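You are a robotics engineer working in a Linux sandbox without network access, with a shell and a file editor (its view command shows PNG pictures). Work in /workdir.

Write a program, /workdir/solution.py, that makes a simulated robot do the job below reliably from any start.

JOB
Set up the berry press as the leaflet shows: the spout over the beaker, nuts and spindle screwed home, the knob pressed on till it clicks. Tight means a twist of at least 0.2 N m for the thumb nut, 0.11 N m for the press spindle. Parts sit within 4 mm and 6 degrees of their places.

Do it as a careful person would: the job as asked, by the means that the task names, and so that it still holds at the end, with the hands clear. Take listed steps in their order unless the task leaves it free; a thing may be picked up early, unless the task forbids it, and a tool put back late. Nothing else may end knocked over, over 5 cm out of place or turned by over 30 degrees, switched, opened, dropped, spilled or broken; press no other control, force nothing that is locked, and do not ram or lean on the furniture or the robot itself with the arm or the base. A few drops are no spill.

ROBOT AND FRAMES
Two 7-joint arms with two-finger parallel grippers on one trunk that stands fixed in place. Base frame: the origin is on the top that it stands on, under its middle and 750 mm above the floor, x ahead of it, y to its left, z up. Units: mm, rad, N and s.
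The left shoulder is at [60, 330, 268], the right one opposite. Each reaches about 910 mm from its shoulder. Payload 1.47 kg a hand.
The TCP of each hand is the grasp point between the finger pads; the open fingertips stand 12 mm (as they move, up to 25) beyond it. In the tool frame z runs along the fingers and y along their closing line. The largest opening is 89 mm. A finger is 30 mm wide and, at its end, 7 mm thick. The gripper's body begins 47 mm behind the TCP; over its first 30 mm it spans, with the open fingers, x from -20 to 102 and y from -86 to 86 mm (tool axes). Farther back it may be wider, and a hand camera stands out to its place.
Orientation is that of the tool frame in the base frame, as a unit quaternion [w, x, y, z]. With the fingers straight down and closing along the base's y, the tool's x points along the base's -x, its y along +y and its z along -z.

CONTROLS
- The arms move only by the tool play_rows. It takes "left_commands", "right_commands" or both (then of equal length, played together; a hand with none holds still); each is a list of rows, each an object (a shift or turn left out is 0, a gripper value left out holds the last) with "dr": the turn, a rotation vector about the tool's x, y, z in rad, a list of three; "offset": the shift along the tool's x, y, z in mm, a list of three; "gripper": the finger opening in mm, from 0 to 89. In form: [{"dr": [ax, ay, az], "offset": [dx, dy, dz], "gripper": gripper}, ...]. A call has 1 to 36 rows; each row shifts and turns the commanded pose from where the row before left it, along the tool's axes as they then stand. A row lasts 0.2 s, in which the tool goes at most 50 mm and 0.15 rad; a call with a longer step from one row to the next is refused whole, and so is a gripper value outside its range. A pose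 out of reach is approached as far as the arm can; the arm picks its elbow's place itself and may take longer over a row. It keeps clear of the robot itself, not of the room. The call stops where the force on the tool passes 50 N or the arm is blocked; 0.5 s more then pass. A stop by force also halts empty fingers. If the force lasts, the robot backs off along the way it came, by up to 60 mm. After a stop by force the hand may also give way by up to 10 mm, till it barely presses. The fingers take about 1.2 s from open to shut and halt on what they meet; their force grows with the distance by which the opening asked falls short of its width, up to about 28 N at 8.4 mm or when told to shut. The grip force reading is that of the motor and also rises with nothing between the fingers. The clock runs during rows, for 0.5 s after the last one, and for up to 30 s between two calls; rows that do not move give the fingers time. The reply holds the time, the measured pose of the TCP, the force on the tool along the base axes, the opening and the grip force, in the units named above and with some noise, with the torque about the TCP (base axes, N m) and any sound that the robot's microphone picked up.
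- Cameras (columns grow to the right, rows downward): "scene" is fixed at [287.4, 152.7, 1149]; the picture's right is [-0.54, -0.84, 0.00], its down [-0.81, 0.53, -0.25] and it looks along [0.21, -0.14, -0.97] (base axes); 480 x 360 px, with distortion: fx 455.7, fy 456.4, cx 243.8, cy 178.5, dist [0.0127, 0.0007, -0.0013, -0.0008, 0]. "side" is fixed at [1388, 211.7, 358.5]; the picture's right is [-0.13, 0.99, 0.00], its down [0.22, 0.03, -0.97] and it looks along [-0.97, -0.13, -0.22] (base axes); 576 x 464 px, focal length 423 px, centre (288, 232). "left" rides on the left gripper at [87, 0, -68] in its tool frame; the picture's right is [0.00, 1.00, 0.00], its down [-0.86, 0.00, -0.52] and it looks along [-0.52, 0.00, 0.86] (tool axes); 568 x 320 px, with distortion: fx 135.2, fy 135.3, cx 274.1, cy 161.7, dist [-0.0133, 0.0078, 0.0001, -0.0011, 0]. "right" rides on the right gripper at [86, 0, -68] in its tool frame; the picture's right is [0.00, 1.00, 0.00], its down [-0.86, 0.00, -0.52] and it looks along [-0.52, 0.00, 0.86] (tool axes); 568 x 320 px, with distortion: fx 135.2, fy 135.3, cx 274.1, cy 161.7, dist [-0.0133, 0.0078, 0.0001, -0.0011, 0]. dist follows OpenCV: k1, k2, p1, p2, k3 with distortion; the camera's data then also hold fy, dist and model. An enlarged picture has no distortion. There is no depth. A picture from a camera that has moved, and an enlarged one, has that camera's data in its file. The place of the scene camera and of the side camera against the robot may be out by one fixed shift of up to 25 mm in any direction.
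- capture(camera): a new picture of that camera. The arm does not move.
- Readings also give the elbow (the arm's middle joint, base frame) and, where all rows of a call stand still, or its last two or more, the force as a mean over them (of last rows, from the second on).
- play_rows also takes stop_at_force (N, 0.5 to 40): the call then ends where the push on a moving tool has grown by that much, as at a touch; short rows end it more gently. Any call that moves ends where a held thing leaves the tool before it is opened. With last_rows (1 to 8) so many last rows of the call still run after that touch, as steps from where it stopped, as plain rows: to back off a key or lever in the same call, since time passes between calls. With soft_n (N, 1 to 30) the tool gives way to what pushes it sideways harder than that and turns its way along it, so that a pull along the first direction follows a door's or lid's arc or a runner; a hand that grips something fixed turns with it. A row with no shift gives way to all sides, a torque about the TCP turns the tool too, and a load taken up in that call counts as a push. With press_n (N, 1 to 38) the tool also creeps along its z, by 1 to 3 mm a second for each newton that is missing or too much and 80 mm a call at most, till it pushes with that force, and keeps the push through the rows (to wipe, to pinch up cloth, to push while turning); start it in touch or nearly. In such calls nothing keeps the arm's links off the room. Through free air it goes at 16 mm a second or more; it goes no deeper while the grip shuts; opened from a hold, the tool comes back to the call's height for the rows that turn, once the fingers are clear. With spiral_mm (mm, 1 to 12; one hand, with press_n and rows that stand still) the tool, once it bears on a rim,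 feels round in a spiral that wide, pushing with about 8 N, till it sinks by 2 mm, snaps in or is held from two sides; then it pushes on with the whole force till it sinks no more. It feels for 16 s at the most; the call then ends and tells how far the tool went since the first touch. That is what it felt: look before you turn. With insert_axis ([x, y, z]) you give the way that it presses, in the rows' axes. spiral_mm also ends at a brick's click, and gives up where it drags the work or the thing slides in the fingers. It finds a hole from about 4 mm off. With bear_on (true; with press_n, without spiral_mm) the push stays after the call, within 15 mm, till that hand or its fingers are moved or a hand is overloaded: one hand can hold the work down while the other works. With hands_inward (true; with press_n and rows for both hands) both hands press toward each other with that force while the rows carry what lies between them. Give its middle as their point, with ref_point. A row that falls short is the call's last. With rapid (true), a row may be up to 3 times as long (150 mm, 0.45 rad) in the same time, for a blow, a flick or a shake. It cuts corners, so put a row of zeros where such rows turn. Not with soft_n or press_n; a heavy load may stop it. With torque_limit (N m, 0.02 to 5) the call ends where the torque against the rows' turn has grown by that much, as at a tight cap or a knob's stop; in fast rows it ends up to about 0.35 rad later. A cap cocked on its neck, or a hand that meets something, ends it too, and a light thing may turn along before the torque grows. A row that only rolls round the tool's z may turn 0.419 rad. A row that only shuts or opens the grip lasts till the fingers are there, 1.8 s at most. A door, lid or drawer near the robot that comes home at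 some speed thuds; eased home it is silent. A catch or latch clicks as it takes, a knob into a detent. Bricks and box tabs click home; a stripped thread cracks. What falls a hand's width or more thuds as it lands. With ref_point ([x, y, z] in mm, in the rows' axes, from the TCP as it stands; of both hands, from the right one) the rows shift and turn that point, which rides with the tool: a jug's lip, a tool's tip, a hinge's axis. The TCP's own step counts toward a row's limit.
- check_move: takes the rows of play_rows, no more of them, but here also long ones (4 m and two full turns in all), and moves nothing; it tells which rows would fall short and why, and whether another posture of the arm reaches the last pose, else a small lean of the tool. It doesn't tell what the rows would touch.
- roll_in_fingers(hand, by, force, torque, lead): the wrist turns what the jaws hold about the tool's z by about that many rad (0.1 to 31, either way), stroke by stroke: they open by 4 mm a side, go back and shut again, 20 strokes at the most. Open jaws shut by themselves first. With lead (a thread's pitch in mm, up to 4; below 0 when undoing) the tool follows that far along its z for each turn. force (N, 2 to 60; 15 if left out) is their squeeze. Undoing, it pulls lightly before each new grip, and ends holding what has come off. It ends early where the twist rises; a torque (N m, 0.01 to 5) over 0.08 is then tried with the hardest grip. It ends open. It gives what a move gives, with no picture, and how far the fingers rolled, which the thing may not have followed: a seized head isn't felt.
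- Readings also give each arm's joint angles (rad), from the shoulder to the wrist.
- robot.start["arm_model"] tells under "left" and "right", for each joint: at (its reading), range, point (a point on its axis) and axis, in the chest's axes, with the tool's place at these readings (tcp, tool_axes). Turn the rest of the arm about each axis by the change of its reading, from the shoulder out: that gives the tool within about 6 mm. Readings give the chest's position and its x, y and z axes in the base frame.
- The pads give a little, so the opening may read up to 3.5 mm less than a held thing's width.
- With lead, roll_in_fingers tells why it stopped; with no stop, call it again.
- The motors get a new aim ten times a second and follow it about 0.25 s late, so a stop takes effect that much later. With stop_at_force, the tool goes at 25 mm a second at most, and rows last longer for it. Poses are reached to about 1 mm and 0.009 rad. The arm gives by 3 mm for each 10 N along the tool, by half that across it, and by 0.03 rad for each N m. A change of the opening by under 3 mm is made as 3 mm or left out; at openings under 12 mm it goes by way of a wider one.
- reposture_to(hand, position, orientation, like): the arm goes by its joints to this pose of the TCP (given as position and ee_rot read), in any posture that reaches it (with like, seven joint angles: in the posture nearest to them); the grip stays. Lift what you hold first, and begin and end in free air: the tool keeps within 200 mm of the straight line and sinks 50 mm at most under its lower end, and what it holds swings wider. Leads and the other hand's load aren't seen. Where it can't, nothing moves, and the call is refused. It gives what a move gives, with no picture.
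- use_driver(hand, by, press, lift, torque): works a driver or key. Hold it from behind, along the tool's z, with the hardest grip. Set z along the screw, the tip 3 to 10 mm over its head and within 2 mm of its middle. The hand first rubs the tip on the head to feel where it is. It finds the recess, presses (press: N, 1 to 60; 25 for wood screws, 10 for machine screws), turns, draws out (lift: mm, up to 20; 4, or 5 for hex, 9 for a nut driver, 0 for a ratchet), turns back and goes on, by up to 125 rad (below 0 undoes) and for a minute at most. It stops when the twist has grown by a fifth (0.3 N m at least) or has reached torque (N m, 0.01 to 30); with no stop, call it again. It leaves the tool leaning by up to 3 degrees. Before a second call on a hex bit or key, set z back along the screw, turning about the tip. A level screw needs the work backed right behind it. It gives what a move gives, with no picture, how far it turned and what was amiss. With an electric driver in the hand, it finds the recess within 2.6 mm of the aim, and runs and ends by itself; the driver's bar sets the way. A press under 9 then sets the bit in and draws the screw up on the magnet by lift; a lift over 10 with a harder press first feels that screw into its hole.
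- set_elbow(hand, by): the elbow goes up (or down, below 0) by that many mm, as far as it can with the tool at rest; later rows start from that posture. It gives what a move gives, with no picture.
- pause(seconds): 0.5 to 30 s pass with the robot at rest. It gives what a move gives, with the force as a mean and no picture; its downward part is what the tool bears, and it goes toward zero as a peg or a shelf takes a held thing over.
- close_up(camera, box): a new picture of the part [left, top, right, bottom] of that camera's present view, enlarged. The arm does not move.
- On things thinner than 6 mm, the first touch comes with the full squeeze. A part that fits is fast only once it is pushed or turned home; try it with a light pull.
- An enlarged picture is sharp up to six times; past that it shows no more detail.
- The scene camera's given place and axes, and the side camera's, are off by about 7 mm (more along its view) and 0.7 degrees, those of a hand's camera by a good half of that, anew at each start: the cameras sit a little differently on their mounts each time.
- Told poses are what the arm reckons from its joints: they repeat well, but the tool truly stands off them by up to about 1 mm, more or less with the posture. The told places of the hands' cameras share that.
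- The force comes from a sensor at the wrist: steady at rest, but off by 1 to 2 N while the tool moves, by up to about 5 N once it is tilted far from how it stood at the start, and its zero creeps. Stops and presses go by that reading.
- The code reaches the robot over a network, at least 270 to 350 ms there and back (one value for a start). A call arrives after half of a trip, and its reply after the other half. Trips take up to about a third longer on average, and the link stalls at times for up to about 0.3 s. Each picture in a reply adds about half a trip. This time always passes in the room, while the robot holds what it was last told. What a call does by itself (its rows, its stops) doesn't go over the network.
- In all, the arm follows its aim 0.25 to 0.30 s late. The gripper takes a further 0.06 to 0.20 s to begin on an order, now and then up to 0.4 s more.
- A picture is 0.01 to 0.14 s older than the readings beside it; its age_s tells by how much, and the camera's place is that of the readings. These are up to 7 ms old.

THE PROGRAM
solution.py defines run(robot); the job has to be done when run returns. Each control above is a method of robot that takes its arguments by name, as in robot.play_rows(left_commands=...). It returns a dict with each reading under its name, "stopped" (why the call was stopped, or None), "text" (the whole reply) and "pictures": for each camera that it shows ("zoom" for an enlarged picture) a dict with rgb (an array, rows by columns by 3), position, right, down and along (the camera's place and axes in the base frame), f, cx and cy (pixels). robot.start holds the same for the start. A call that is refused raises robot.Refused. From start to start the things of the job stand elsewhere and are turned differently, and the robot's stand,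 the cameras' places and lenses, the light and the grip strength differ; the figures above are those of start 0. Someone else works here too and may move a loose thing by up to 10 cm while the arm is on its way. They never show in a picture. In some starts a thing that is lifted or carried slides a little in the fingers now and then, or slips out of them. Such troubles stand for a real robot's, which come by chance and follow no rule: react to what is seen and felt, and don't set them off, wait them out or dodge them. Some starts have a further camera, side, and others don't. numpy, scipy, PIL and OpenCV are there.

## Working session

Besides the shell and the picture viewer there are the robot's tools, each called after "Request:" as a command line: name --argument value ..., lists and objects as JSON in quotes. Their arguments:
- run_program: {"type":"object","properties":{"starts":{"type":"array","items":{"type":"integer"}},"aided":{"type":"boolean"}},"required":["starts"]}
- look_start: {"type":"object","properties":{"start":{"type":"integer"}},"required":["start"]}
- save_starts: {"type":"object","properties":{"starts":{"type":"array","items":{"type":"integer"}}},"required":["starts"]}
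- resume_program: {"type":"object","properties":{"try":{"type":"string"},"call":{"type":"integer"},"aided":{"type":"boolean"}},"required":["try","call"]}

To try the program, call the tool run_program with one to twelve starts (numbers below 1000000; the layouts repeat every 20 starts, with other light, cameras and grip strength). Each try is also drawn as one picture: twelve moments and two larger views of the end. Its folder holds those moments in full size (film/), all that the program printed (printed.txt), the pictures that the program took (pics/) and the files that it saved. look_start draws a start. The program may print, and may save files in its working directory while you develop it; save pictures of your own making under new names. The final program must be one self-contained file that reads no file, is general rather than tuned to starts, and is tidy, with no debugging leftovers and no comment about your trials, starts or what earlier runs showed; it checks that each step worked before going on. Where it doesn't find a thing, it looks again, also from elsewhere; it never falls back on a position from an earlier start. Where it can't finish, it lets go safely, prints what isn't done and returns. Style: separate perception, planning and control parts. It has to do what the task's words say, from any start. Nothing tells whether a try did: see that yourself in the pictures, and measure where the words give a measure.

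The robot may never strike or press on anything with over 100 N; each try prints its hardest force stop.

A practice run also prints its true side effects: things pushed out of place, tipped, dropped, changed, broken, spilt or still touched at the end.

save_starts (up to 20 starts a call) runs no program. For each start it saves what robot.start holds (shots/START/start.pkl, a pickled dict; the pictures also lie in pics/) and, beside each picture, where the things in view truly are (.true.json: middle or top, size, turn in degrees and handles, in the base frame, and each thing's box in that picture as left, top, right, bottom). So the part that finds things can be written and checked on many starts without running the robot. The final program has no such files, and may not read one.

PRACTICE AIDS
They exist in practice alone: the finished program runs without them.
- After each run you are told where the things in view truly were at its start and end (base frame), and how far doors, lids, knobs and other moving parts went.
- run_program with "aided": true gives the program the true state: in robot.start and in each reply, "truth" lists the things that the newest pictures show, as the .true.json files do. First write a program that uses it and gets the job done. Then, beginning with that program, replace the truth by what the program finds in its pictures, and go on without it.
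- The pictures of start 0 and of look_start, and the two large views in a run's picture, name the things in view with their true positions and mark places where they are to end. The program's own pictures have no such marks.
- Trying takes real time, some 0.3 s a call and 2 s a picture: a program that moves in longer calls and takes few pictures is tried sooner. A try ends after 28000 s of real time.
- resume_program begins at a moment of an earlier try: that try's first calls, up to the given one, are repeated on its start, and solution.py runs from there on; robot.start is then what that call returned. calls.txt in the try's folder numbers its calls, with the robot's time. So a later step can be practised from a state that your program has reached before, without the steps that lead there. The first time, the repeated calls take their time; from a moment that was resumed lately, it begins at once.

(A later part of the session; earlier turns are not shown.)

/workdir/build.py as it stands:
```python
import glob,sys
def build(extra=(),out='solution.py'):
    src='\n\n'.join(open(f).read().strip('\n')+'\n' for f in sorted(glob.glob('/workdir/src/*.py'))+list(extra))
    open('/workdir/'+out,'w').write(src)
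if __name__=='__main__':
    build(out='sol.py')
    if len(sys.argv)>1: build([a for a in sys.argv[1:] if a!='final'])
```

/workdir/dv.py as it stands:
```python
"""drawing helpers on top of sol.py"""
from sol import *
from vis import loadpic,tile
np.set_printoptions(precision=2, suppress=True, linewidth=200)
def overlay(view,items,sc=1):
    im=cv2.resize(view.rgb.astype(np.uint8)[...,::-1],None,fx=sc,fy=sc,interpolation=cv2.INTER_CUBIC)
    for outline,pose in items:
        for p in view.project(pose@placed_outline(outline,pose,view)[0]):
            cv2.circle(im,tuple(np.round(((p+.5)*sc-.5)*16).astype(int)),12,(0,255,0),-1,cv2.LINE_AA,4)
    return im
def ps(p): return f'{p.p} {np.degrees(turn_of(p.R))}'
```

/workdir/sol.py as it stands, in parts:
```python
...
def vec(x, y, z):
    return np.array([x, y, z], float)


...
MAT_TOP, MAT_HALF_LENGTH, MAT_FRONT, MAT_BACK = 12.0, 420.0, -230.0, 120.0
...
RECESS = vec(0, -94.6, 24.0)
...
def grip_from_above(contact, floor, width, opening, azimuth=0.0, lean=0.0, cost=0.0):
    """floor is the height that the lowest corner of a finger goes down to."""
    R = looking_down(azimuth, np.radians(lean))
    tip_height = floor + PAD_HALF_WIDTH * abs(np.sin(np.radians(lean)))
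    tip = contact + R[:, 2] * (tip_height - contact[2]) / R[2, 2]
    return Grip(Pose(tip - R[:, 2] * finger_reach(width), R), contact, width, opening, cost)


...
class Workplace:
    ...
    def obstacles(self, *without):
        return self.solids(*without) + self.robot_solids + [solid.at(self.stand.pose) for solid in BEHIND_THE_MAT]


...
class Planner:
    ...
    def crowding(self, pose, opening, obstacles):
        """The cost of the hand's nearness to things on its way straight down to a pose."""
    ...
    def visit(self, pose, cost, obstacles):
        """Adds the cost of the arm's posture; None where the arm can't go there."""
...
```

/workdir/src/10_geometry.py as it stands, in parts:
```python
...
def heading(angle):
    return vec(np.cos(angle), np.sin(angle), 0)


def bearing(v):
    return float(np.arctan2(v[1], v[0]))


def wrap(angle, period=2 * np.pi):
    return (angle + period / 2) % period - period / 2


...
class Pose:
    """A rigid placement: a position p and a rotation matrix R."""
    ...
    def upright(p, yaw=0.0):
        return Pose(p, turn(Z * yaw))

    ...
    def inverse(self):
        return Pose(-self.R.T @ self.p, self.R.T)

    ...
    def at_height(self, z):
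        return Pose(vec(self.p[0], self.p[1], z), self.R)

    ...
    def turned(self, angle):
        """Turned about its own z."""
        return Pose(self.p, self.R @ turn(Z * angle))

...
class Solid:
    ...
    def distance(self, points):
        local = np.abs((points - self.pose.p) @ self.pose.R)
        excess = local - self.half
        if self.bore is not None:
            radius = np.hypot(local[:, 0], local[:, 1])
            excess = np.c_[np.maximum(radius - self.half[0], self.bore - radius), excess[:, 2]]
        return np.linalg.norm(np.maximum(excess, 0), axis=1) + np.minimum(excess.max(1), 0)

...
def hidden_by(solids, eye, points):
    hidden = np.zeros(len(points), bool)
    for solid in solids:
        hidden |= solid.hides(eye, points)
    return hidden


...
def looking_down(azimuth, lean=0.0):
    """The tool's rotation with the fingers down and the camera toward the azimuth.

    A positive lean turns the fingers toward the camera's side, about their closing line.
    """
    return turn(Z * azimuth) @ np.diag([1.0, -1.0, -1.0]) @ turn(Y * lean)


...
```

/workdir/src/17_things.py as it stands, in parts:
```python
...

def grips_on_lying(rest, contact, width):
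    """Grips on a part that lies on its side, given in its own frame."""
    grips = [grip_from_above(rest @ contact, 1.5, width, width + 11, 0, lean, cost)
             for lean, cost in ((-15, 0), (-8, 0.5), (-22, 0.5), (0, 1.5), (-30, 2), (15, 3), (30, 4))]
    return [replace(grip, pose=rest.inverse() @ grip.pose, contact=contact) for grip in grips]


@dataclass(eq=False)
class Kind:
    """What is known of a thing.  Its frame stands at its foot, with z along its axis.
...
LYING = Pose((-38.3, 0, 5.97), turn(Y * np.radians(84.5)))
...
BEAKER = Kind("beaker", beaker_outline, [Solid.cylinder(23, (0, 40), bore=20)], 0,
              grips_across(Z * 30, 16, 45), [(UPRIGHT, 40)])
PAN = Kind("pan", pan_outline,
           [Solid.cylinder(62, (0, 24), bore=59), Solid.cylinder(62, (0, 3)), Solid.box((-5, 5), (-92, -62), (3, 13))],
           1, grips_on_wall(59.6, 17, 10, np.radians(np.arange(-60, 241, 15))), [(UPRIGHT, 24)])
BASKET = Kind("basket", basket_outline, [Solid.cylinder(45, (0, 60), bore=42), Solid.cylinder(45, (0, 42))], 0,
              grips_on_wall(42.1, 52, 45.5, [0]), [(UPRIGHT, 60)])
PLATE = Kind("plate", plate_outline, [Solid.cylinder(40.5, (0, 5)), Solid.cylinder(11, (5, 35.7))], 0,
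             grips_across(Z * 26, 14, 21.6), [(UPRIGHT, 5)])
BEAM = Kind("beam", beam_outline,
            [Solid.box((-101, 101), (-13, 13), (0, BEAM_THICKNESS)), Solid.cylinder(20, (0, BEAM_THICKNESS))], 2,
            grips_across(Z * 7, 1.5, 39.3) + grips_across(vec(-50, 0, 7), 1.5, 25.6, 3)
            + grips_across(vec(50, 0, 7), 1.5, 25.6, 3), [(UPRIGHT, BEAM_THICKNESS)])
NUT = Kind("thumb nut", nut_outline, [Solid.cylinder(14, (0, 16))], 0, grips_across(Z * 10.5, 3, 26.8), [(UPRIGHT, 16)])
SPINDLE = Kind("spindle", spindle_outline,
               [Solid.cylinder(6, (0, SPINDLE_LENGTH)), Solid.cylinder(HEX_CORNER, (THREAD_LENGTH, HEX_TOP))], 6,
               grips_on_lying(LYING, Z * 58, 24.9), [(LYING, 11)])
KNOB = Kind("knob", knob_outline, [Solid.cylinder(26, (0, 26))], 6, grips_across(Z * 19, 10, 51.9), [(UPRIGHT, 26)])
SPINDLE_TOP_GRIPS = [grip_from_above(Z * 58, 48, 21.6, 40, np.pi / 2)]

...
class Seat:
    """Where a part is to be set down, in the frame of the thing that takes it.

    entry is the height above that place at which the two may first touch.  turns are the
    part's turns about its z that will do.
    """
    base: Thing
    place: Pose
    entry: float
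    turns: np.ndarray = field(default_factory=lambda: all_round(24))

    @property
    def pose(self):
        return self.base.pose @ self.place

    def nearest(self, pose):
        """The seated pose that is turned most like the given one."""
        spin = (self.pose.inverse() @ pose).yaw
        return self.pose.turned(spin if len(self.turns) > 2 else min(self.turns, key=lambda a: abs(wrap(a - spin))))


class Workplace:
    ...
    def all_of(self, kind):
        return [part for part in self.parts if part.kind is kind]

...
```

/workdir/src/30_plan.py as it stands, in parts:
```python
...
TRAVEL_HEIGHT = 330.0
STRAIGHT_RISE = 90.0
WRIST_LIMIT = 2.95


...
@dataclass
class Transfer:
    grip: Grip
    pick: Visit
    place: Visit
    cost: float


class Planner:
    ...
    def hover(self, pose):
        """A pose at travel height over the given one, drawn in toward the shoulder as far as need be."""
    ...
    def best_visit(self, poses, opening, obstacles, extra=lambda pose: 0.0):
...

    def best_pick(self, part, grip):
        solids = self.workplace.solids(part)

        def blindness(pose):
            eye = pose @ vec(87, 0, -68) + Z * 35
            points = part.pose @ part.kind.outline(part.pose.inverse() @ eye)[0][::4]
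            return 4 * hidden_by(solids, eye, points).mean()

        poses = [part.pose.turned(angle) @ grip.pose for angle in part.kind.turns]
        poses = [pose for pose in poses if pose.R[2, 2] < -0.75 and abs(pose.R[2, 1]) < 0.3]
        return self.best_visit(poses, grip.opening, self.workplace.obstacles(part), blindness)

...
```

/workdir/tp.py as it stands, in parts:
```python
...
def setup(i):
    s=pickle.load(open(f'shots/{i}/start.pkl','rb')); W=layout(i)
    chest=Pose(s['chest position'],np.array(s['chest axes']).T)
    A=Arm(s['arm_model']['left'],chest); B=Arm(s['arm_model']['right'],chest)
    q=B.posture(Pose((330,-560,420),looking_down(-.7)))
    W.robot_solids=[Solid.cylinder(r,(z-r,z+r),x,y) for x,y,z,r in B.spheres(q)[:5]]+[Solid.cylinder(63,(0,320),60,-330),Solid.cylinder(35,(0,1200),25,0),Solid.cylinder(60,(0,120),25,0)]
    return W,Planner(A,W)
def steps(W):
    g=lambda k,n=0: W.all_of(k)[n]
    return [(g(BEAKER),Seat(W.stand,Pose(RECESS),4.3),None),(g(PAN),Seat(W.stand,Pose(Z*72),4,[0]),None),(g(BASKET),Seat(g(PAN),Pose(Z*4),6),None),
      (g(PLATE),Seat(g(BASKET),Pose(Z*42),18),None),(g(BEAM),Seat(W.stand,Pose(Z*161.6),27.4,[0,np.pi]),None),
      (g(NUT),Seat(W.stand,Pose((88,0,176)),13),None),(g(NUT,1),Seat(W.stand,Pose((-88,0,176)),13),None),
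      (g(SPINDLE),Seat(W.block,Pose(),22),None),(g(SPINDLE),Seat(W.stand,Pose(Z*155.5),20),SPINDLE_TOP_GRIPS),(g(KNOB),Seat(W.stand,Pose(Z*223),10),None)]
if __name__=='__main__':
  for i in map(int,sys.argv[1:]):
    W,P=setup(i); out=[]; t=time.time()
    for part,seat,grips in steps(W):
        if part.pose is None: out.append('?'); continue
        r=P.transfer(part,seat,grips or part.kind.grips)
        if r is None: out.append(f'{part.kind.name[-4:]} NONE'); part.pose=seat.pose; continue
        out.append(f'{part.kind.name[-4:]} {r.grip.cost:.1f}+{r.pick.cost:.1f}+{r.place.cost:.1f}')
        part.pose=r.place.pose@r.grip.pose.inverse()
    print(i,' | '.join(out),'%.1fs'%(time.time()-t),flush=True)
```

```bash
cd /workdir && cat > tp2.py <<'EOF'
from tp import *
for i in range(20):
    W,P=setup(i); S=steps(W)
    for part,seat,g in S[:7]: part.pose=seat.pose
    part,seat,_=S[7]
    d=part.pose.R[:,2]; c=part.pose@(Z*58); r=c-P.arm.shoulder; l=W.stand.pose.inverse()@c
    out=[]
    for az,leans in ((0,(-30,-15,0,15,30)),(np.pi,(-15,0,15,30,40))):
      for lean in leans:
        g=grip_from_above(LYING@(Z*58),1.5,24.9,34,az,lean); pose=part.pose@LYING.inverse()@g.pose
        cr=P.crowding(pose,34,W.obstacles(part)); v=P.visit(pose,0,W.obstacles(part))
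        out.append(f'{lean}:{cr:.0f}/{"-" if v is None else round(v.cost)}')
      out.append('||')
    print(i,'uv',l[:2].round(),'rad %.0f'%np.hypot(*r[:2]),'pin vs radial %.0f'%np.degrees(wrap(bearing(d)-bearing(r))),'in stand %.0f'%np.degrees(wrap(bearing(d)-np.pi/4)),' '.join(out))
W,P=setup(0); S=steps(W)
for part,seat,g in S[:7]: part.pose=seat.pose
part,seat,_=S[7]
for az,leans in ((0,(-45,-30,-22,-15,-8,0)),(np.pi,(22,30,35,40,45,50))):
    for lean in leans:
        g=grip_from_above(LYING@(Z*58),1.5,24.9,34,az,lean); g.pose=LYING.inverse()@g.pose; out=[]
        for a in seat.turns:
            pose=seat.pose.turned(a)@g.pose; cr=P.crowding(pose,34,W.obstacles(part))
            if cr<np.inf:
                v=P.visit(pose,0,W.obstacles(part)); out.append(f'{np.degrees(bearing(-pose.R[:,2])):.0f}:{cr:.0f}/{"-" if v is None else round(v.cost,1)}')
        print(az,lean,' '.join(out))
EOF
python3 tp2.py
```

```text
0 uv [  86. -174.] rad 612 pin vs radial 33 in stand -44 -30:3/- -15:3/0 0:3/0 15:3/0 30:inf/0 || -15:inf/0 0:3/1 15:3/1 30:3/- 40:3/- ||
1 uv [204.  95.] rad 416 pin vs radial 25 in stand -27 -30:inf/1 -15:inf/1 0:inf/0 15:inf/0 30:inf/1 || -15:inf/1 0:inf/1 15:inf/1 30:inf/1 40:inf/2 ||
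2 uv [ 130. -228.] rad 675 pin vs radial -77 in stand -151 -30:0/- -15:0/1 0:0/0 15:0/1 30:0/1 || -15:0/0 0:0/1 15:0/1 30:0/- 40:0/- ||
3 uv [169. -86.] rad 555 pin vs radial -148 in stand 146 -30:inf/- -15:inf/1 0:inf/1 15:1/1 30:0/2 || -15:0/0 0:0/0 15:5/1 30:inf/- 40:inf/- ||
4 uv [ 187. -133.] rad 604 pin vs radial 21 in stand -45 -30:0/- -15:0/1 0:0/0 15:0/0 30:3/1 || -15:2/1 0:0/1 15:0/1 30:0/- 40:0/- ||
5 uv [236. 102.] rad 431 pin vs radial 48 in stand 0 -30:inf/4 -15:inf/3 0:inf/2 15:1/1 30:1/1 || -15:1/1 0:inf/2 15:inf/3 30:inf/5 40:inf/6 ||
6 uv [ 231. -115.] rad 607 pin vs radial 68 in stand 6 -30:0/2 -15:0/1 0:0/0 15:0/0 30:0/0 || -15:0/0 0:0/0 15:0/1 30:0/2 40:0/7 ||
7 uv [198. -72.] rad 554 pin vs radial -15 in stand -78 -30:0/1 -15:0/0 0:0/0 15:0/0 30:0/0 || -15:0/1 0:0/1 15:0/1 30:0/- 40:0/- ||
8 uv [-106. -155.] rad 577 pin vs radial -98 in stand 172 -30:inf/0 -15:inf/0 0:inf/0 15:inf/0 30:inf/0 || -15:inf/0 0:inf/0 15:inf/0 30:inf/0 40:inf/0 ||
9 uv [  56. -215.] rad 646 pin vs radial -102 in stand 178 -30:0/0 -15:0/0 0:0/0 15:0/0 30:0/1 || -15:0/0 0:0/0 15:0/0 30:0/0 40:0/0 ||
10 uv [ 224. -166.] rad 650 pin vs radial -153 in stand 142 -30:0/0 -15:0/1 0:0/1 15:0/- 30:0/- || -15:0/- 0:0/0 15:0/0 30:0/0 40:0/0 ||
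11 uv [350.  -2.] rad 586 pin vs radial -136 in stand 178 -30:1/1 -15:0/1 0:0/1 15:0/2 30:0/6 || -15:0/1 0:0/1 15:0/1 30:0/1 40:0/1 ||
12 uv [ 92. 103.] rad 350 pin vs radial 52 in stand -13 -30:inf/0 -15:inf/0 0:inf/0 15:inf/0 30:inf/0 || -15:inf/0 0:inf/0 15:inf/1 30:inf/1 40:inf/1 ||
13 uv [212.  23.] rad 479 pin vs radial 95 in stand 39 -30:2/2 -15:3/1 0:inf/0 15:inf/0 30:inf/3 || -15:inf/0 0:inf/0 15:3/1 30:2/2 40:inf/6 ||
14 uv [ 126. -158.] rad 607 pin vs radial -167 in stand 120 -30:inf/2 -15:8/1 0:0/1 15:0/- 30:0/- || -15:0/0 0:0/0 15:0/0 30:3/1 40:inf/- ||
15 uv [24. 96.] rad 334 pin vs radial 45 in stand -31 -30:inf/10 -15:inf/1 0:inf/0 15:inf/0 30:inf/0 || -15:inf/0 0:inf/1 15:inf/1 30:inf/11 40:inf/- ||
16 uv [208.  31.] rad 470 pin vs radial 64 in stand 8 -30:3/1 -15:inf/0 0:inf/0 15:inf/1 30:inf/- || -15:inf/1 0:inf/0 15:inf/1 30:3/2 40:2/3 ||
17 uv [  1. 107.] rad 320 pin vs radial -90 in stand -170 -30:inf/0 -15:inf/0 0:inf/0 15:inf/0 30:inf/1 || -15:inf/0 0:inf/0 15:inf/0 30:inf/1 40:inf/1 ||
18 uv [ 297. -180.] rad 696 pin vs radial -68 in stand -128 -30:0/- -15:0/- 0:0/2 15:0/2 30:0/2 || -15:0/2 0:0/3 15:0/- 30:0/- 40:0/- ||
19 uv [ 246. -108.] rad 608 pin vs radial 83 in stand 23 -30:0/1 -15:0/1 0:0/0 15:0/0 30:0/0 || -15:0/0 0:0/0 15:0/1 30:0/1 40:0/2 ||
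0 -45 -30:1/- -15:0/- -0:0/- 15:0/1.1 30:0/1.5 45:0/2.1 60:1/3.2 120:2/4.8 135:2/1.2 150:1/- 165:0/- 180:0/- -165:1/0.5
0 -30 -30:1/- -15:0/- -0:0/- 15:0/1.9 30:0/2.0 45:1/3.4 180:1/- -165:1/0.6
0 -22 -30:1/- -15:0/- -0:0/- 15:0/4.1 30:0/2.8 45:1/- -165:1/0.7 -150:10/1.1
0 -15 -30:1/5.7 -15:0/- -0:0/- 15:0/- 30:0/5.3 45:1/- -165:2/- -150:12/2.0
0 -8 -30:1/- -15:0/- -0:0/- 15:0/- 30:0/- 45:1/- -150:18/-
0 0 
3.141592653589793 22 
3.141592653589793 30 -30:1/0.5 -15:0/1.0 -0:0/1.4 15:0/1.3 30:0/1.4 45:1/2.8 -165:2/0.0
3.141592653589793 35 -30:1/0.3 -15:0/0.6 -0:0/0.7 15:0/0.7 30:0/1.2 45:0/2.2 -165:1/0.1
3.141592653589793 40 -30:1/0.2 -15:0/0.3 -0:0/0.4 15:0/0.5 30:0/1.1 45:0/1.9 60:2/3.5 -165:1/0.1
3.141592653589793 45 -30:1/0.1 -15:0/0.2 -0:0/0.2 15:0/0.5 30:0/0.9 45:0/1.5 60:1/2.7 180:3/- -165:1/0.1
3.141592653589793 50 -30:2/0.1 -15:0/0.1 -0:0/0.2 15:0/0.4 30:0/0.7 45:0/1.2 60:0/2.0 180:1/- -165:1/0.2
```

```bash
cd /workdir && python3 - <<'EOF'
p='src/17_things.py'; s=open(p).read()
a=s.index('def grips_on_lying'); b=s.index('@dataclass(eq=False)\nclass Kind')
s=s[:a]+'''def grips_on_lying(rest, contact, width, leans, azimuths=(0.0, np.pi), cost=0.0):
    """Grips on a part that lies on its side, given in its own frame."""
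    grips = [grip_from_above(rest @ contact, 1.5, width, width + room, azimuth, lean,
                             cost + abs(lean - leans[0]) / 12 + (room < 10))
             for azimuth in azimuths for lean in leans for room in (12, 7)]
    return [replace(grip, pose=rest.inverse() @ grip.pose, contact=contact) for grip in grips]


'''+s[b:]
s=s.replace('''               grips_on_lying(LYING, Z * 58, 24.9), [(LYING, 11)])''','''               grips_on_lying(LYING, Z * 58, 24.9, (0, 15, -15, 30, -30))
               + grips_on_lying(LYING, Z * 68, 24.9, (0, 15, -15), cost=2)
               + grips_on_lying(LYING, Z * 29, 11.8, (0, 15, -15), cost=1), [(LYING, 11)])''')
s=s.replace("SPINDLE_TOP_GRIPS = [","SPINDLE_SIDE_GRIPS = grips_on_lying(LYING, Z * 58, 24.9, (-18, -10, -25), [0.0])\nSPINDLE_TOP_GRIPS = [")
s=s.replace('''    entry is the height above that place at which the two may first touch.  turns are the
    part's turns about its z that will do.
    """
    base: Thing
    place: Pose
    entry: float
''','''    entry is the height above that place at which the two may first touch.  grips are those
    that may bring the part there, and turns are its turns about its z that will do.
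    """
    base: Thing
    place: Pose
    entry: float
    grips: list
''')
open(p,'w').write(s)

p='src/30_plan.py'; s=open(p).read()
a=s.index('    def best_pick(')
s=s[:a]+'''    def best_pick(self, part, start, grip):
        solids = self.workplace.solids(part)

        def blindness(pose):
            eye = pose @ vec(87, 0, -68) + Z * LAST_LOOK
            points = start @ part.kind.outline(start.inverse() @ eye)[0][::4]
            return 4 * hidden_by(solids, eye, points).mean()

        poses = [start.turned(angle) @ grip.pose for angle in part.kind.turns]
        poses = [pose for pose in poses if pose.R[2, 2] < -0.75 and abs(pose.R[2, 1]) < 0.3]
        return self.best_visit(poses, grip.opening, self.workplace.obstacles(part), blindness)

    def best_place(self, part, seat, grip):
        poses = [seat.pose.turned(angle) @ grip.pose for angle in seat.turns]
        return self.best_visit(poses, grip.opening, self.workplace.obstacles(part))

    def transfer(self, part, start, seat):
        """The cheapest way to take a part from a pose to a seat, or None."""
        best = None
        for grip in sorted(seat.grips, key=lambda grip: grip.cost):
            if best is not None and grip.cost + 0.5 * best.place.cost >= best.cost:
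                break
            pick = self.best_pick(part, start, grip)
            place = pick and self.best_place(part, seat, grip)
            if place and (best is None or grip.cost + pick.cost + place.cost < best.cost):
                best = Transfer(seat, grip, pick, place, grip.cost + pick.cost + place.cost)
        return best

    def free_spots(self, part):
        """Spots on the mat, in the stand's frame: the roomiest first."""
        spots = np.array([vec(x, y, MAT_TOP) for x in (250, -250, 310, -310, 200, -200) for y in (-70, -20, -130)])
        room = np.min([solid.distance(self.workplace.stand.pose @ spots) for solid in self.workplace.obstacles(part)], 0)
        return [spots[k] for k in np.argsort(-np.minimum(room, 115), kind="stable") if room[k] > 105]

    def stopover(self, part, seat):
        """A transfer to a free spot on the mat from which the part goes on to its seat with ease, or None."""
        stand, rest = self.workplace.stand, part.kind.rests[0][0]
        for spot in self.free_spots(part)[:3]:
            outward = bearing(stand.pose @ spot - self.arm.shoulder) - stand.pose.yaw
            for yaw in outward + np.array([0, 1, -1, 2, -2]):
                stop = Seat(stand, Pose.upright(spot, yaw) @ rest, 0, part.kind.grips, [0.0])
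                onward = self.transfer(part, stop.pose, seat)
                there = onward and onward.cost < EASY and self.transfer(part, part.pose, stop)
                if there:
                    return there
        return None

    def next_transfer(self, part, seat):
        """Straight to the seat, unless a stopover on the mat is much easier."""
        direct = self.transfer(part, part.pose, seat)
        if direct is not None and direct.pick.cost < EASY:
            return direct
        detour = self.stopover(part, seat)
        return detour if direct is None or (detour and detour.pick.cost + 3 < direct.pick.cost) else direct

    def lookout(self, point, azimuth=None, height=TRAVEL_HEIGHT):
        """A pose and a posture from which the hand's camera sees a point from above."""
        outward = bearing(point - self.arm.shoulder)
        if azimuth is None or abs(wrap(azimuth - outward)) > 2.6:
            azimuth = outward
        return self.hover(Pose(point - 30 * heading(azimuth), looking_down(azimuth)).at_height(height))
'''
s=s.replace("class Transfer:\n    grip","class Transfer:\n    seat: Seat\n    grip")
s=s.replace("WRIST_LIMIT = 2.95\n","LAST_LOOK = 40.0\nWRIST_LIMIT = 2.95\nEASY = 5.0\n")
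open(p,'w').write(s)

p='tp.py'; s=open(p).read()
a=s.index('def steps')
s=s[:a]+'''def steps(W):
    g=lambda k,n=0: W.all_of(k)[n]
    return [(g(BEAKER),Seat(W.stand,Pose(RECESS),4.3,BEAKER.grips)),(g(PAN),Seat(W.stand,Pose(Z*72),4,PAN.grips,[0])),(g(BASKET),Seat(g(PAN),Pose(Z*4),6,BASKET.grips)),
      (g(PLATE),Seat(g(BASKET),Pose(Z*42),18,PLATE.grips)),(g(BEAM),Seat(W.stand,Pose(Z*161.6),27.4,BEAM.grips,[0,np.pi])),
      (g(NUT),Seat(W.stand,Pose((88,0,176)),13,NUT.grips)),(g(NUT,1),Seat(W.stand,Pose((-88,0,176)),13,NUT.grips)),
      (g(SPINDLE),Seat(W.block,Pose(),22,SPINDLE_SIDE_GRIPS)),(g(SPINDLE),Seat(W.stand,Pose(Z*155.5),20,SPINDLE_TOP_GRIPS)),(g(KNOB),Seat(W.stand,Pose(Z*223),10,KNOB.grips))]
if __name__=='__main__':
  for i in map(int,sys.argv[1:]):
    W,P=setup(i); out=[]; t=time.time()
    for n,(part,seat) in enumerate(steps(W)):
      for k in range(2):
        r=P.next_transfer(part,seat)
        if r is None: out.append(f'{part.kind.name[-4:]} NONE'); part.pose=seat.pose; break
        if n==7 or r.seat is not seat or r.cost>5: out.append(f'{part.kind.name[-4:]} {"" if r.seat is seat else "STOP"} {r.grip.contact} w{r.grip.opening:.0f} lean {np.degrees(np.arccos(-r.pick.pose.R[2,2])):.0f} {r.grip.cost:.1f}+{r.pick.cost:.1f}+{r.place.cost:.1f}')
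        part.pose=r.place.pose@r.grip.pose.inverse()
        if r.seat is seat: break
    print(i,' | '.join(out),'%.1fs'%(time.time()-t),flush=True)
'''
open(p,'w').write(s)
EOF
python3 build.py; python3 tp.py 0 1 2 3 4 5 6 7 8 9 > tmp/p1.txt & python3 tp.py 10 11 12 13 14 15 16 17 18 19 >tmp/p2.txt; wait; cat tmp/p1.txt tmp/p2.txt
```

```text
0 ndle  [ 0.  0. 58.] w32 lean 18 1.0+2.9+2.3 5.9s
1  nut  [ 0.   0.  10.5] w42 lean 15 1.2+5.7+1.4 | ndle STOP [ 0.  0. 29.] w19 lean 15 3.2+3.9+0.0 | ndle  [ 0.  0. 58.] w37 lean 25 0.6+0.0+1.6 10.8s
2 ndle  [ 0.  0. 58.] w37 lean 18 0.0+0.9+2.5 6.8s
3 ndle STOP [ 0.  0. 29.] w24 lean 0 1.0+1.6+0.1 | ndle  [ 0.  0. 58.] w37 lean 18 0.0+1.4+2.5 5.0s
4 ndle  [ 0.  0. 58.] w37 lean 18 0.0+0.9+2.5 3.8s
5 ndle STOP [ 0.  0. 58.] w37 lean 15 1.2+1.5+0.1 | ndle  [ 0.  0. 58.] w37 lean 18 0.0+1.4+2.5 8.2s
6 ndle  [ 0.  0. 58.] w37 lean 18 0.0+0.7+2.5 4.9s
7 ndle  [ 0.  0. 58.] w37 lean 18 0.0+0.2+2.5 5.0s
8 ndle STOP [ 0.  0. 29.] w24 lean 0 1.0+2.1+0.4 | ndle  [ 0.  0. 58.] w37 lean 18 0.0+1.8+2.5 6.2s
9 ndle  [ 0.  0. 58.] w37 lean 25 0.6+0.2+1.6 7.1s
10 ndle  [ 0.  0. 58.] w37 lean 25 0.6+0.6+1.6 4.2s
11 beam  [50.  0.  7.] w41 lean 30 5.5+1.6+0.5 | ndle  [ 0.  0. 58.] w37 lean 25 0.6+0.7+1.7 5.2s
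12 ndle STOP [ 0.  0. 29.] w24 lean 15 2.2+4.5+0.0 | ndle  [ 0.  0. 58.] w37 lean 25 0.6+0.0+1.6 5.9s
13 ndle  [ 0.  0. 58.] w37 lean 25 0.6+4.3+1.6 4.1s
14 ndle  [ 0.  0. 58.] w32 lean 10 1.7+2.8+18.4 4.9s
15 ndle STOP [ 0.  0. 29.] w24 lean 15 2.2+4.9+0.1 | ndle  [ 0.  0. 58.] w37 lean 18 0.0+1.4+2.5 6.8s
16 ndle  [ 0.  0. 58.] w37 lean 25 0.6+4.3+1.6 4.3s
17 ndle STOP [ 0.  0. 29.] w24 lean 15 2.2+6.1+0.0 | ndle  [ 0.  0. 58.] w37 lean 25 0.6+0.0+1.6 5.6s
18 ndle STOP [ 0.  0. 58.] w37 lean 0 0.0+2.4+0.2 | ndle  [ 0.  0. 58.] w37 lean 18 0.0+1.4+2.5 5.7s
19 ndle  [ 0.  0. 58.] w37 lean 25 0.6+0.8+1.6 3.8s
```

```bash
cd /workdir && ls -la . src && cat src/00_head.py src/10_geometry.py src/15_shapes.py
```

```text
.:
total 160
drwxr-xr-x  9 agent agent  4096 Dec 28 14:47 .
drwxr-xr-x 22 root  root   4096 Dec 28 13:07 ..
drwxr-xr-x  2 agent agent  4096 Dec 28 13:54 __pycache__
-rw-r--r--  1 agent agent   329 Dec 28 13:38 build.py
-rw-r--r--  1 agent agent   558 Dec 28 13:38 dv.py
-rw-r--r--  1 agent agent  7996 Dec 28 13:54 lab.py
-rw-r--r--  1 agent agent   658 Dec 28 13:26 m1.py
-rw-r--r--  1 agent agent  2237 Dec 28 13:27 m2.py
-rw-r--r--  1 agent agent  2486 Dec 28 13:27 m3.py
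-rw-r--r--  1 agent agent  2904 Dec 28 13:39 m4.py
-rw-r--r--  1 agent agent   952 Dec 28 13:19 mont.py
drwxr-xr-x  2 agent agent  4096 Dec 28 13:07 pics
drwxr-xr-x 16 agent agent  4096 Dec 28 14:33 runs
drwxr-xr-x 22 agent agent  4096 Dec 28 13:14 shots
-rw-r--r--  1 agent agent 40207 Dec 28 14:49 sol.py
-rw-r--r--  1 agent agent  1600 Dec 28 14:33 solution.py
drwxr-xr-x  2 agent agent  4096 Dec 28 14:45 src
drwxr-xr-x  3 agent agent  4096 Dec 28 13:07 start0
-rw-r--r--  1 agent agent  1300 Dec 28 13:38 t1.py
-rw-r--r--  1 agent agent   521 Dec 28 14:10 t2.py
-rw-r--r--  1 agent agent  1118 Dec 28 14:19 t3.py
-rw-r--r--  1 agent agent  1183 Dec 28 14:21 t4.py
-rw-r--r--  1 agent agent  1004 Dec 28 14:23 t5.py
-rw-r--r--  1 agent agent   959 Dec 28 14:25 t6.py
-rw-r--r--  1 agent agent   976 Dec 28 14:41 t7.py
drwxr-xr-x  2 agent agent  4096 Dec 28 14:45 tmp
-rw-r--r--  1 agent agent  2813 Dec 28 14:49 tp.py
-rw-r--r--  1 agent agent  1426 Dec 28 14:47 tp2.py
-rw-r--r--  1 agent agent  4633 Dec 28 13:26 vis.py

src:
total 64
drwxr-xr-x 2 agent agent 4096 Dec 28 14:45 .
drwxr-xr-x 9 agent agent 4096 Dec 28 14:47 ..
-rw-r--r-- 1 agent agent  468 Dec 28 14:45 00_head.py
-rw-r--r-- 1 agent agent 5226 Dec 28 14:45 10_geometry.py
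-rw-r--r-- 1 agent agent 7117 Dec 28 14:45 15_shapes.py
-rw-r--r-- 1 agent agent 8511 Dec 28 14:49 17_things.py
-rw-r--r-- 1 agent agent 9249 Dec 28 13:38 20_fit.py
-rw-r--r-- 1 agent agent 9626 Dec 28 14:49 30_plan.py
"""Sets up the berry press as its leaflet shows.

Order of work: beaker, juice pan, basket, pressing plate, cross beam, two thumb nuts,
spindle, star knob.  The file has five parts: geometry, perception, planning, control
and the job itself.  Units are mm, rad, N and s, in the robot's base frame.
"""
import copy
from dataclasses import dataclass, field, replace
from typing import Callable

import cv2
import numpy as np
from scipy.spatial.transform import Rotation
# ======================================================================================
# Geometry
# ======================================================================================

X, Y, Z = np.eye(3)


def vec(x, y, z):
    return np.array([x, y, z], float)


def unit(v):
    return v / np.linalg.norm(v)


def turn(rotation_vector):
    """The rotation matrix of a rotation vector."""
    return cv2.Rodrigues(np.asarray(rotation_vector, float))[0]


def turn_of(matrix):
    """The rotation vector of a rotation matrix."""
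    return Rotation.from_matrix(matrix).as_rotvec()


def heading(angle):
    return vec(np.cos(angle), np.sin(angle), 0)


def bearing(v):
    return float(np.arctan2(v[1], v[0]))


def wrap(angle, period=2 * np.pi):
    return (angle + period / 2) % period - period / 2


def flat_distance(a, b):
    return float(np.hypot(a[0] - b[0], a[1] - b[1]))


class Pose:
    """A rigid placement: a position p and a rotation matrix R."""

    def __init__(self, p=(0, 0, 0), R=None):
        self.p = np.array(p, float)
        self.R = np.eye(3) if R is None else np.array(R, float)

    @staticmethod
    def upright(p, yaw=0.0):
        return Pose(p, turn(Z * yaw))

    def __matmul__(self, other):
        if isinstance(other, Pose):
            return Pose(self.R @ other.p + self.p, self.R @ other.R)
        return np.asarray(other, float) @ self.R.T + self.p

    def inverse(self):
        return Pose(-self.R.T @ self.p, self.R.T)

    def shifted(self, by):
        return Pose(self.p + by, self.R)

    def at_height(self, z):
        return Pose(vec(self.p[0], self.p[1], z), self.R)

    def nudged(self, twist):
        """Shifted along and turned about its own axes."""
        return self @ Pose(twist[:3], turn(twist[3:]))

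    def toward(self, other, share):
        spin = turn(turn_of(self.R.T @ other.R) * share)
        return Pose(self.p + share * (other.p - self.p), self.R @ spin)

    def gap(self, other):
        """The distance and the angle to another pose."""
        return np.linalg.norm(other.p - self.p), np.linalg.norm(turn_of(self.R.T @ other.R))

    def turned(self, angle):
        """Turned about its own z."""
        return Pose(self.p, self.R @ turn(Z * angle))

    @property
    def yaw(self):
        return bearing(self.R[:, 0])

    @property
    def tilt(self):
        return float(np.arccos(np.clip(self.R[2, 2], -1, 1)))


class Solid:
    """A box, or a cylinder along its own z with an optional bore, for clearance and for hiding."""

    def __init__(self, pose, half, bore=None):
        self.pose, self.half, self.bore = pose, np.array(half, float), bore

    @staticmethod
    def box(xs, ys, zs):
        bounds = np.sort(np.array([xs, ys, zs], float), axis=1)
        return Solid(Pose(bounds.mean(1)), np.diff(bounds, axis=1)[:, 0] / 2)

    @staticmethod
    def cylinder(radius, zs, x=0.0, y=0.0, bore=-np.inf):
        return Solid(Pose((x, y, np.mean(zs))), (radius, radius, (zs[1] - zs[0]) / 2), bore)

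    def at(self, pose):
        return Solid(pose @ self.pose, self.half, self.bore)

    def distance(self, points):
        local = np.abs((points - self.pose.p) @ self.pose.R)
        excess = local - self.half
        if self.bore is not None:
            radius = np.hypot(local[:, 0], local[:, 1])
            excess = np.c_[np.maximum(radius - self.half[0], self.bore - radius), excess[:, 2]]
        return np.linalg.norm(np.maximum(excess, 0), axis=1) + np.minimum(excess.max(1), 0)

    def gap(self, spheres):
        """The smallest gap to spheres, given as rows of x, y, z and radius."""
        return float((self.distance(spheres[:, :3]) - spheres[:, 3]).min())

    def hides(self, eye, points):
        """Which of the points lie behind this solid as seen from the eye."""
        start = (eye - self.pose.p) @ self.pose.R
        ray = (points - eye) @ self.pose.R + 1e-9
        low, high = (-self.half - start) / ray, (self.half - start) / ray
        enter = np.maximum(np.minimum(low, high).max(-1), 0)
        leave = np.minimum(np.maximum(low, high).min(-1), 0.99)
        if self.bore is None:
            return enter < leave
        square = (ray[:, :2] ** 2).sum(1)
        middle = -(ray[:, :2] @ start[:2]) / square
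        miss = start[:2] @ start[:2] - square * middle ** 2
        outer, inner = (np.sqrt(np.maximum(r ** 2 - miss, 0) / square) for r in (self.half[0], max(self.bore, 0)))
        enter, leave = np.maximum(enter, middle - outer), np.minimum(leave, middle + outer)
        return (enter < leave) & ((enter < middle - inner) | (leave > middle + inner))


def hidden_by(solids, eye, points):
    hidden = np.zeros(len(points), bool)
    for solid in solids:
        hidden |= solid.hides(eye, points)
    return hidden


def spheres_at(pose, spheres):
    return np.c_[pose @ spheres[:, :3], spheres[:, 3]]


def looking_down(azimuth, lean=0.0):
    """The tool's rotation with the fingers down and the camera toward the azimuth.

    A positive lean turns the fingers toward the camera's side, about their closing line.
    """
    return turn(Z * azimuth) @ np.diag([1.0, -1.0, -1.0]) @ turn(Y * lean)


def all_round(count):
    return np.arange(count) * 2 * np.pi / count
# ======================================================================================
# Geometry: outlines.  An outline is a function of the eye's place in a thing's own frame
# that gives the points and tangents of the edges seen from there.
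# ======================================================================================

MAT_TOP, MAT_HALF_LENGTH, MAT_FRONT, MAT_BACK = 12.0, 420.0, -230.0, 120.0
BOARD_TOP, DISH_FLOOR, DISH_RIM = 28.3, 72.0, 76.0
POST_OFFSET, POST_RADIUS, POST_SHOULDER, STUD_TOP = 88.0, 7.5, 161.6, 189.0
RECESS = vec(0, -94.6, 24.0)
BLOCK_PLACE, BLOCK_HEIGHT = vec(170, 65, MAT_TOP), 22.0
BEAM_THICKNESS = 14.0
THREAD_LENGTH, HEX_TOP, SPINDLE_LENGTH, HEX_CORNER = 50.0, 66.0, 77.0, 12.7


def curves(*pieces):
    return np.vstack([p[0] for p in pieces]), np.vstack([p[1] for p in pieces])


def only(piece, keep):
    return piece[0][keep], piece[1][keep]


def arc(centre, radius, count, middle=0.0, half=np.pi):
    angles = middle + half * ((np.arange(count) + 0.5) / count * 2 - 1)
    cos, sin = np.cos(angles), np.sin(angles)
    return centre + radius * np.c_[cos, sin, 0 * cos], np.c_[-sin, cos, 0 * cos]


def segment(a, b, count):
    shares = (np.arange(count)[:, None] + 0.5) / count
    return a + shares * (b - a), np.tile(unit(b - a), (count, 1))


def polygon(corners, count):
    return curves(*[segment(a, b, count) for a, b in zip(corners, np.roll(corners, -1, 0))])


def facing(eye, contour):
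    """The part of a level, anticlockwise contour whose wall faces the eye."""
    points, tangents = contour
    return only(contour, ((eye - points) * np.cross(tangents, Z)).sum(1) > 0)


def prism(eye, contour, bottom, top):
    """The upper and lower edges of a level contour drawn out from bottom to top."""
    upper, lower = (contour[0] + Z * top, contour[1]), (contour[0] + Z * bottom, contour[1])
    return curves(upper if eye[2] > top else facing(eye, upper), lower if eye[2] < bottom else facing(eye, lower))


def flanks(eye, a, b, radius, count):
    """The two silhouette lines of the cylinder from a to b."""
    axis = unit(b - a)
    out = eye - a - axis * ((eye - a) @ axis)
    lean = radius / max(np.linalg.norm(out), 1e-6)
    if lean >= 0.9:
        return np.zeros((0, 3)), np.zeros((0, 3))
    offsets = [radius * (lean * unit(out) + side * np.sqrt(1 - lean ** 2) * np.cross(axis, unit(out)))
               for side in (-1, 1)]
    return curves(*[segment(a + o, b + o, count) for o in offsets])


def drum(eye, radius, bottom, top, count):
    return curves(prism(eye, arc(0 * Z, radius, count), bottom, top),
                  flanks(eye, Z * bottom, Z * top, radius, max(int(count * (top - bottom) / radius / 9), 2)))


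def outside(eye, piece, *solids):
    """A piece of an outline without what the solids hide."""
    return only(piece, ~hidden_by(solids, eye, piece[0]))


def placed(outline, pose):
    """The outline of a thing that stands at a pose in another frame."""
    def in_frame(eye):
        points, tangents = outline(pose.inverse() @ eye)
        return pose @ points, tangents @ pose.R.T
    return in_frame


def stud_outline(eye):
    """A post's upper end; the origin is on the table under it."""
    shoulder = outside(eye, arc(Z * POST_SHOULDER, POST_RADIUS, 16), Solid.cylinder(4, (POST_SHOULDER, STUD_TOP)))
    return curves(shoulder, arc(Z * STUD_TOP, 3.0, 8),
                  flanks(eye, Z * 100, Z * 160, POST_RADIUS, 10), flanks(eye, Z * 168, Z * 186, 4.0, 6))


def studs_outline(eye):
    return curves(*[placed(stud_outline, Pose(X * x))(eye) for x in (-POST_OFFSET, POST_OFFSET)])


def dish_outline(eye):
    return curves(arc(Z * DISH_RIM, 67, 60), arc(Z * DISH_RIM, 63.1, 60))


def board_outline(eye):
    z = BOARD_TOP
    edges = curves(segment(vec(-100, -127, z), vec(100, -127, z), 24), segment(vec(-100, 77, z), vec(100, 77, z), 24),
                   segment(vec(-112, -115, z), vec(-112, 65, z), 20), segment(vec(112, -115, z), vec(112, 65, z), 20),
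                   arc(vec(0, RECESS[1], z), 24.1, 36))
    return outside(eye, edges, Solid.cylinder(70, (DISH_RIM - 12, DISH_RIM)))


def stand_outline(eye):
    """The bare stand: origin on the table under its spindle axis, posts along x, recess at -y."""
    return curves(board_outline(eye), dish_outline(eye), studs_outline(eye))


def block_outline(eye):
    square = polygon(20.0 * np.array([[1, 1, 0], [-1, 1, 0], [-1, -1, 0], [1, -1, 0]]), 12)
    return curves(prism(eye, square, 0, BLOCK_HEIGHT), arc(Z * BLOCK_HEIGHT, 7.35, 24))


def beaker_outline(eye):
    return curves(drum(eye, 23, 0, 40, 48), arc(Z * 40, 20, 48))


def pan_outline(eye):
    """The spout points along -y."""
    spout = outside(eye, flanks(eye, vec(0, -64, 8), vec(0, -91, 8), 4.5, 16), Solid.cylinder(62, (0, 24)))
    return curves(drum(eye, 62, 0, 24, 72), arc(Z * 24, 59, 72), spout)


def basket_outline(eye):
    return curves(drum(eye, 45, 3, 60, 64), arc(Z * 60, 42, 64))


def plate_outline(eye):
    disc = outside(eye, drum(eye, 40.5, 0, 5, 72), Solid.cylinder(11.5, (5, 35.7)))
    return curves(disc, arc(Z * 35.7, 11, 20), flanks(eye, Z * 13, Z * 35, 11, 6))


def beam_outline(eye):
    """The beam lies along x."""
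    angles = np.linspace(0.9, np.pi - 0.9, 12)
    boss = (np.c_[35.7 * np.cos(angles), 19.7 * np.sin(angles), 0 * angles],
            np.array([unit(vec(-35.7 * np.sin(a), 19.7 * np.cos(a), 0)) for a in angles]))
    half = curves(arc(X * POST_OFFSET, 12.7, 14, 0, np.pi / 2), segment(vec(86, 13, 0), vec(30, 13, 0), 14), boss,
                  segment(vec(-30, 13, 0), vec(-86, 13, 0), 14))
    holes = [arc(vec(x, 0, BEAM_THICKNESS), r, 16) for x, r in ((-POST_OFFSET, 4.4), (0, 7.1), (POST_OFFSET, 4.4))]
    return curves(prism(eye, curves(half, (-half[0], -half[1])), 0, BEAM_THICKNESS), *holes)


def nut_outline(eye):
    return curves(drum(eye, 13.85, 5, 16, 42), arc(Z * 16, 4.2, 18))


def knob_outline(eye):
    """One of the six lobes points along x."""
    star = curves(*[arc(18 * heading(a), 8.5, 12, a, 1.45) for a in all_round(6)])
    return outside(eye, prism(eye, star, 11.4, 26), Solid.cylinder(18, (11.4, 25.5)))


def spindle_outline(eye):
    """The origin is at the thread's tip, z runs to the pin, and a corner of the hexagon points along x."""
    corners = np.array([HEX_CORNER * heading(a) for a in all_round(6)])
    lit = ((eye - corners) * (corners + np.roll(corners, -1, 0))).sum(1) > 0
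    ridges = [segment(c + Z * THREAD_LENGTH, c + Z * HEX_TOP, 5) for c in corners[lit | np.roll(lit, 1)]]
    head = curves(prism(eye, polygon(corners, 6), THREAD_LENGTH, HEX_TOP), *ridges)
    ends = curves(flanks(eye, Z * 1, Z * THREAD_LENGTH, 5.7, 14), facing(eye, arc(Z * 0.5, 5.2, 12)),
                  flanks(eye, Z * HEX_TOP, Z * (SPINDLE_LENGTH - 1), 5, 5),
                  prism(eye, arc(0 * Z, 4.2, 14), SPINDLE_LENGTH, SPINDLE_LENGTH))
    pin, thread = Solid.cylinder(5, (HEX_TOP, SPINDLE_LENGTH)), Solid.cylinder(6, (0, THREAD_LENGTH))
    return curves(outside(eye, head, pin, thread),
                  outside(eye, ends, Solid.cylinder(HEX_CORNER - 1, (THREAD_LENGTH, HEX_TOP))))
```

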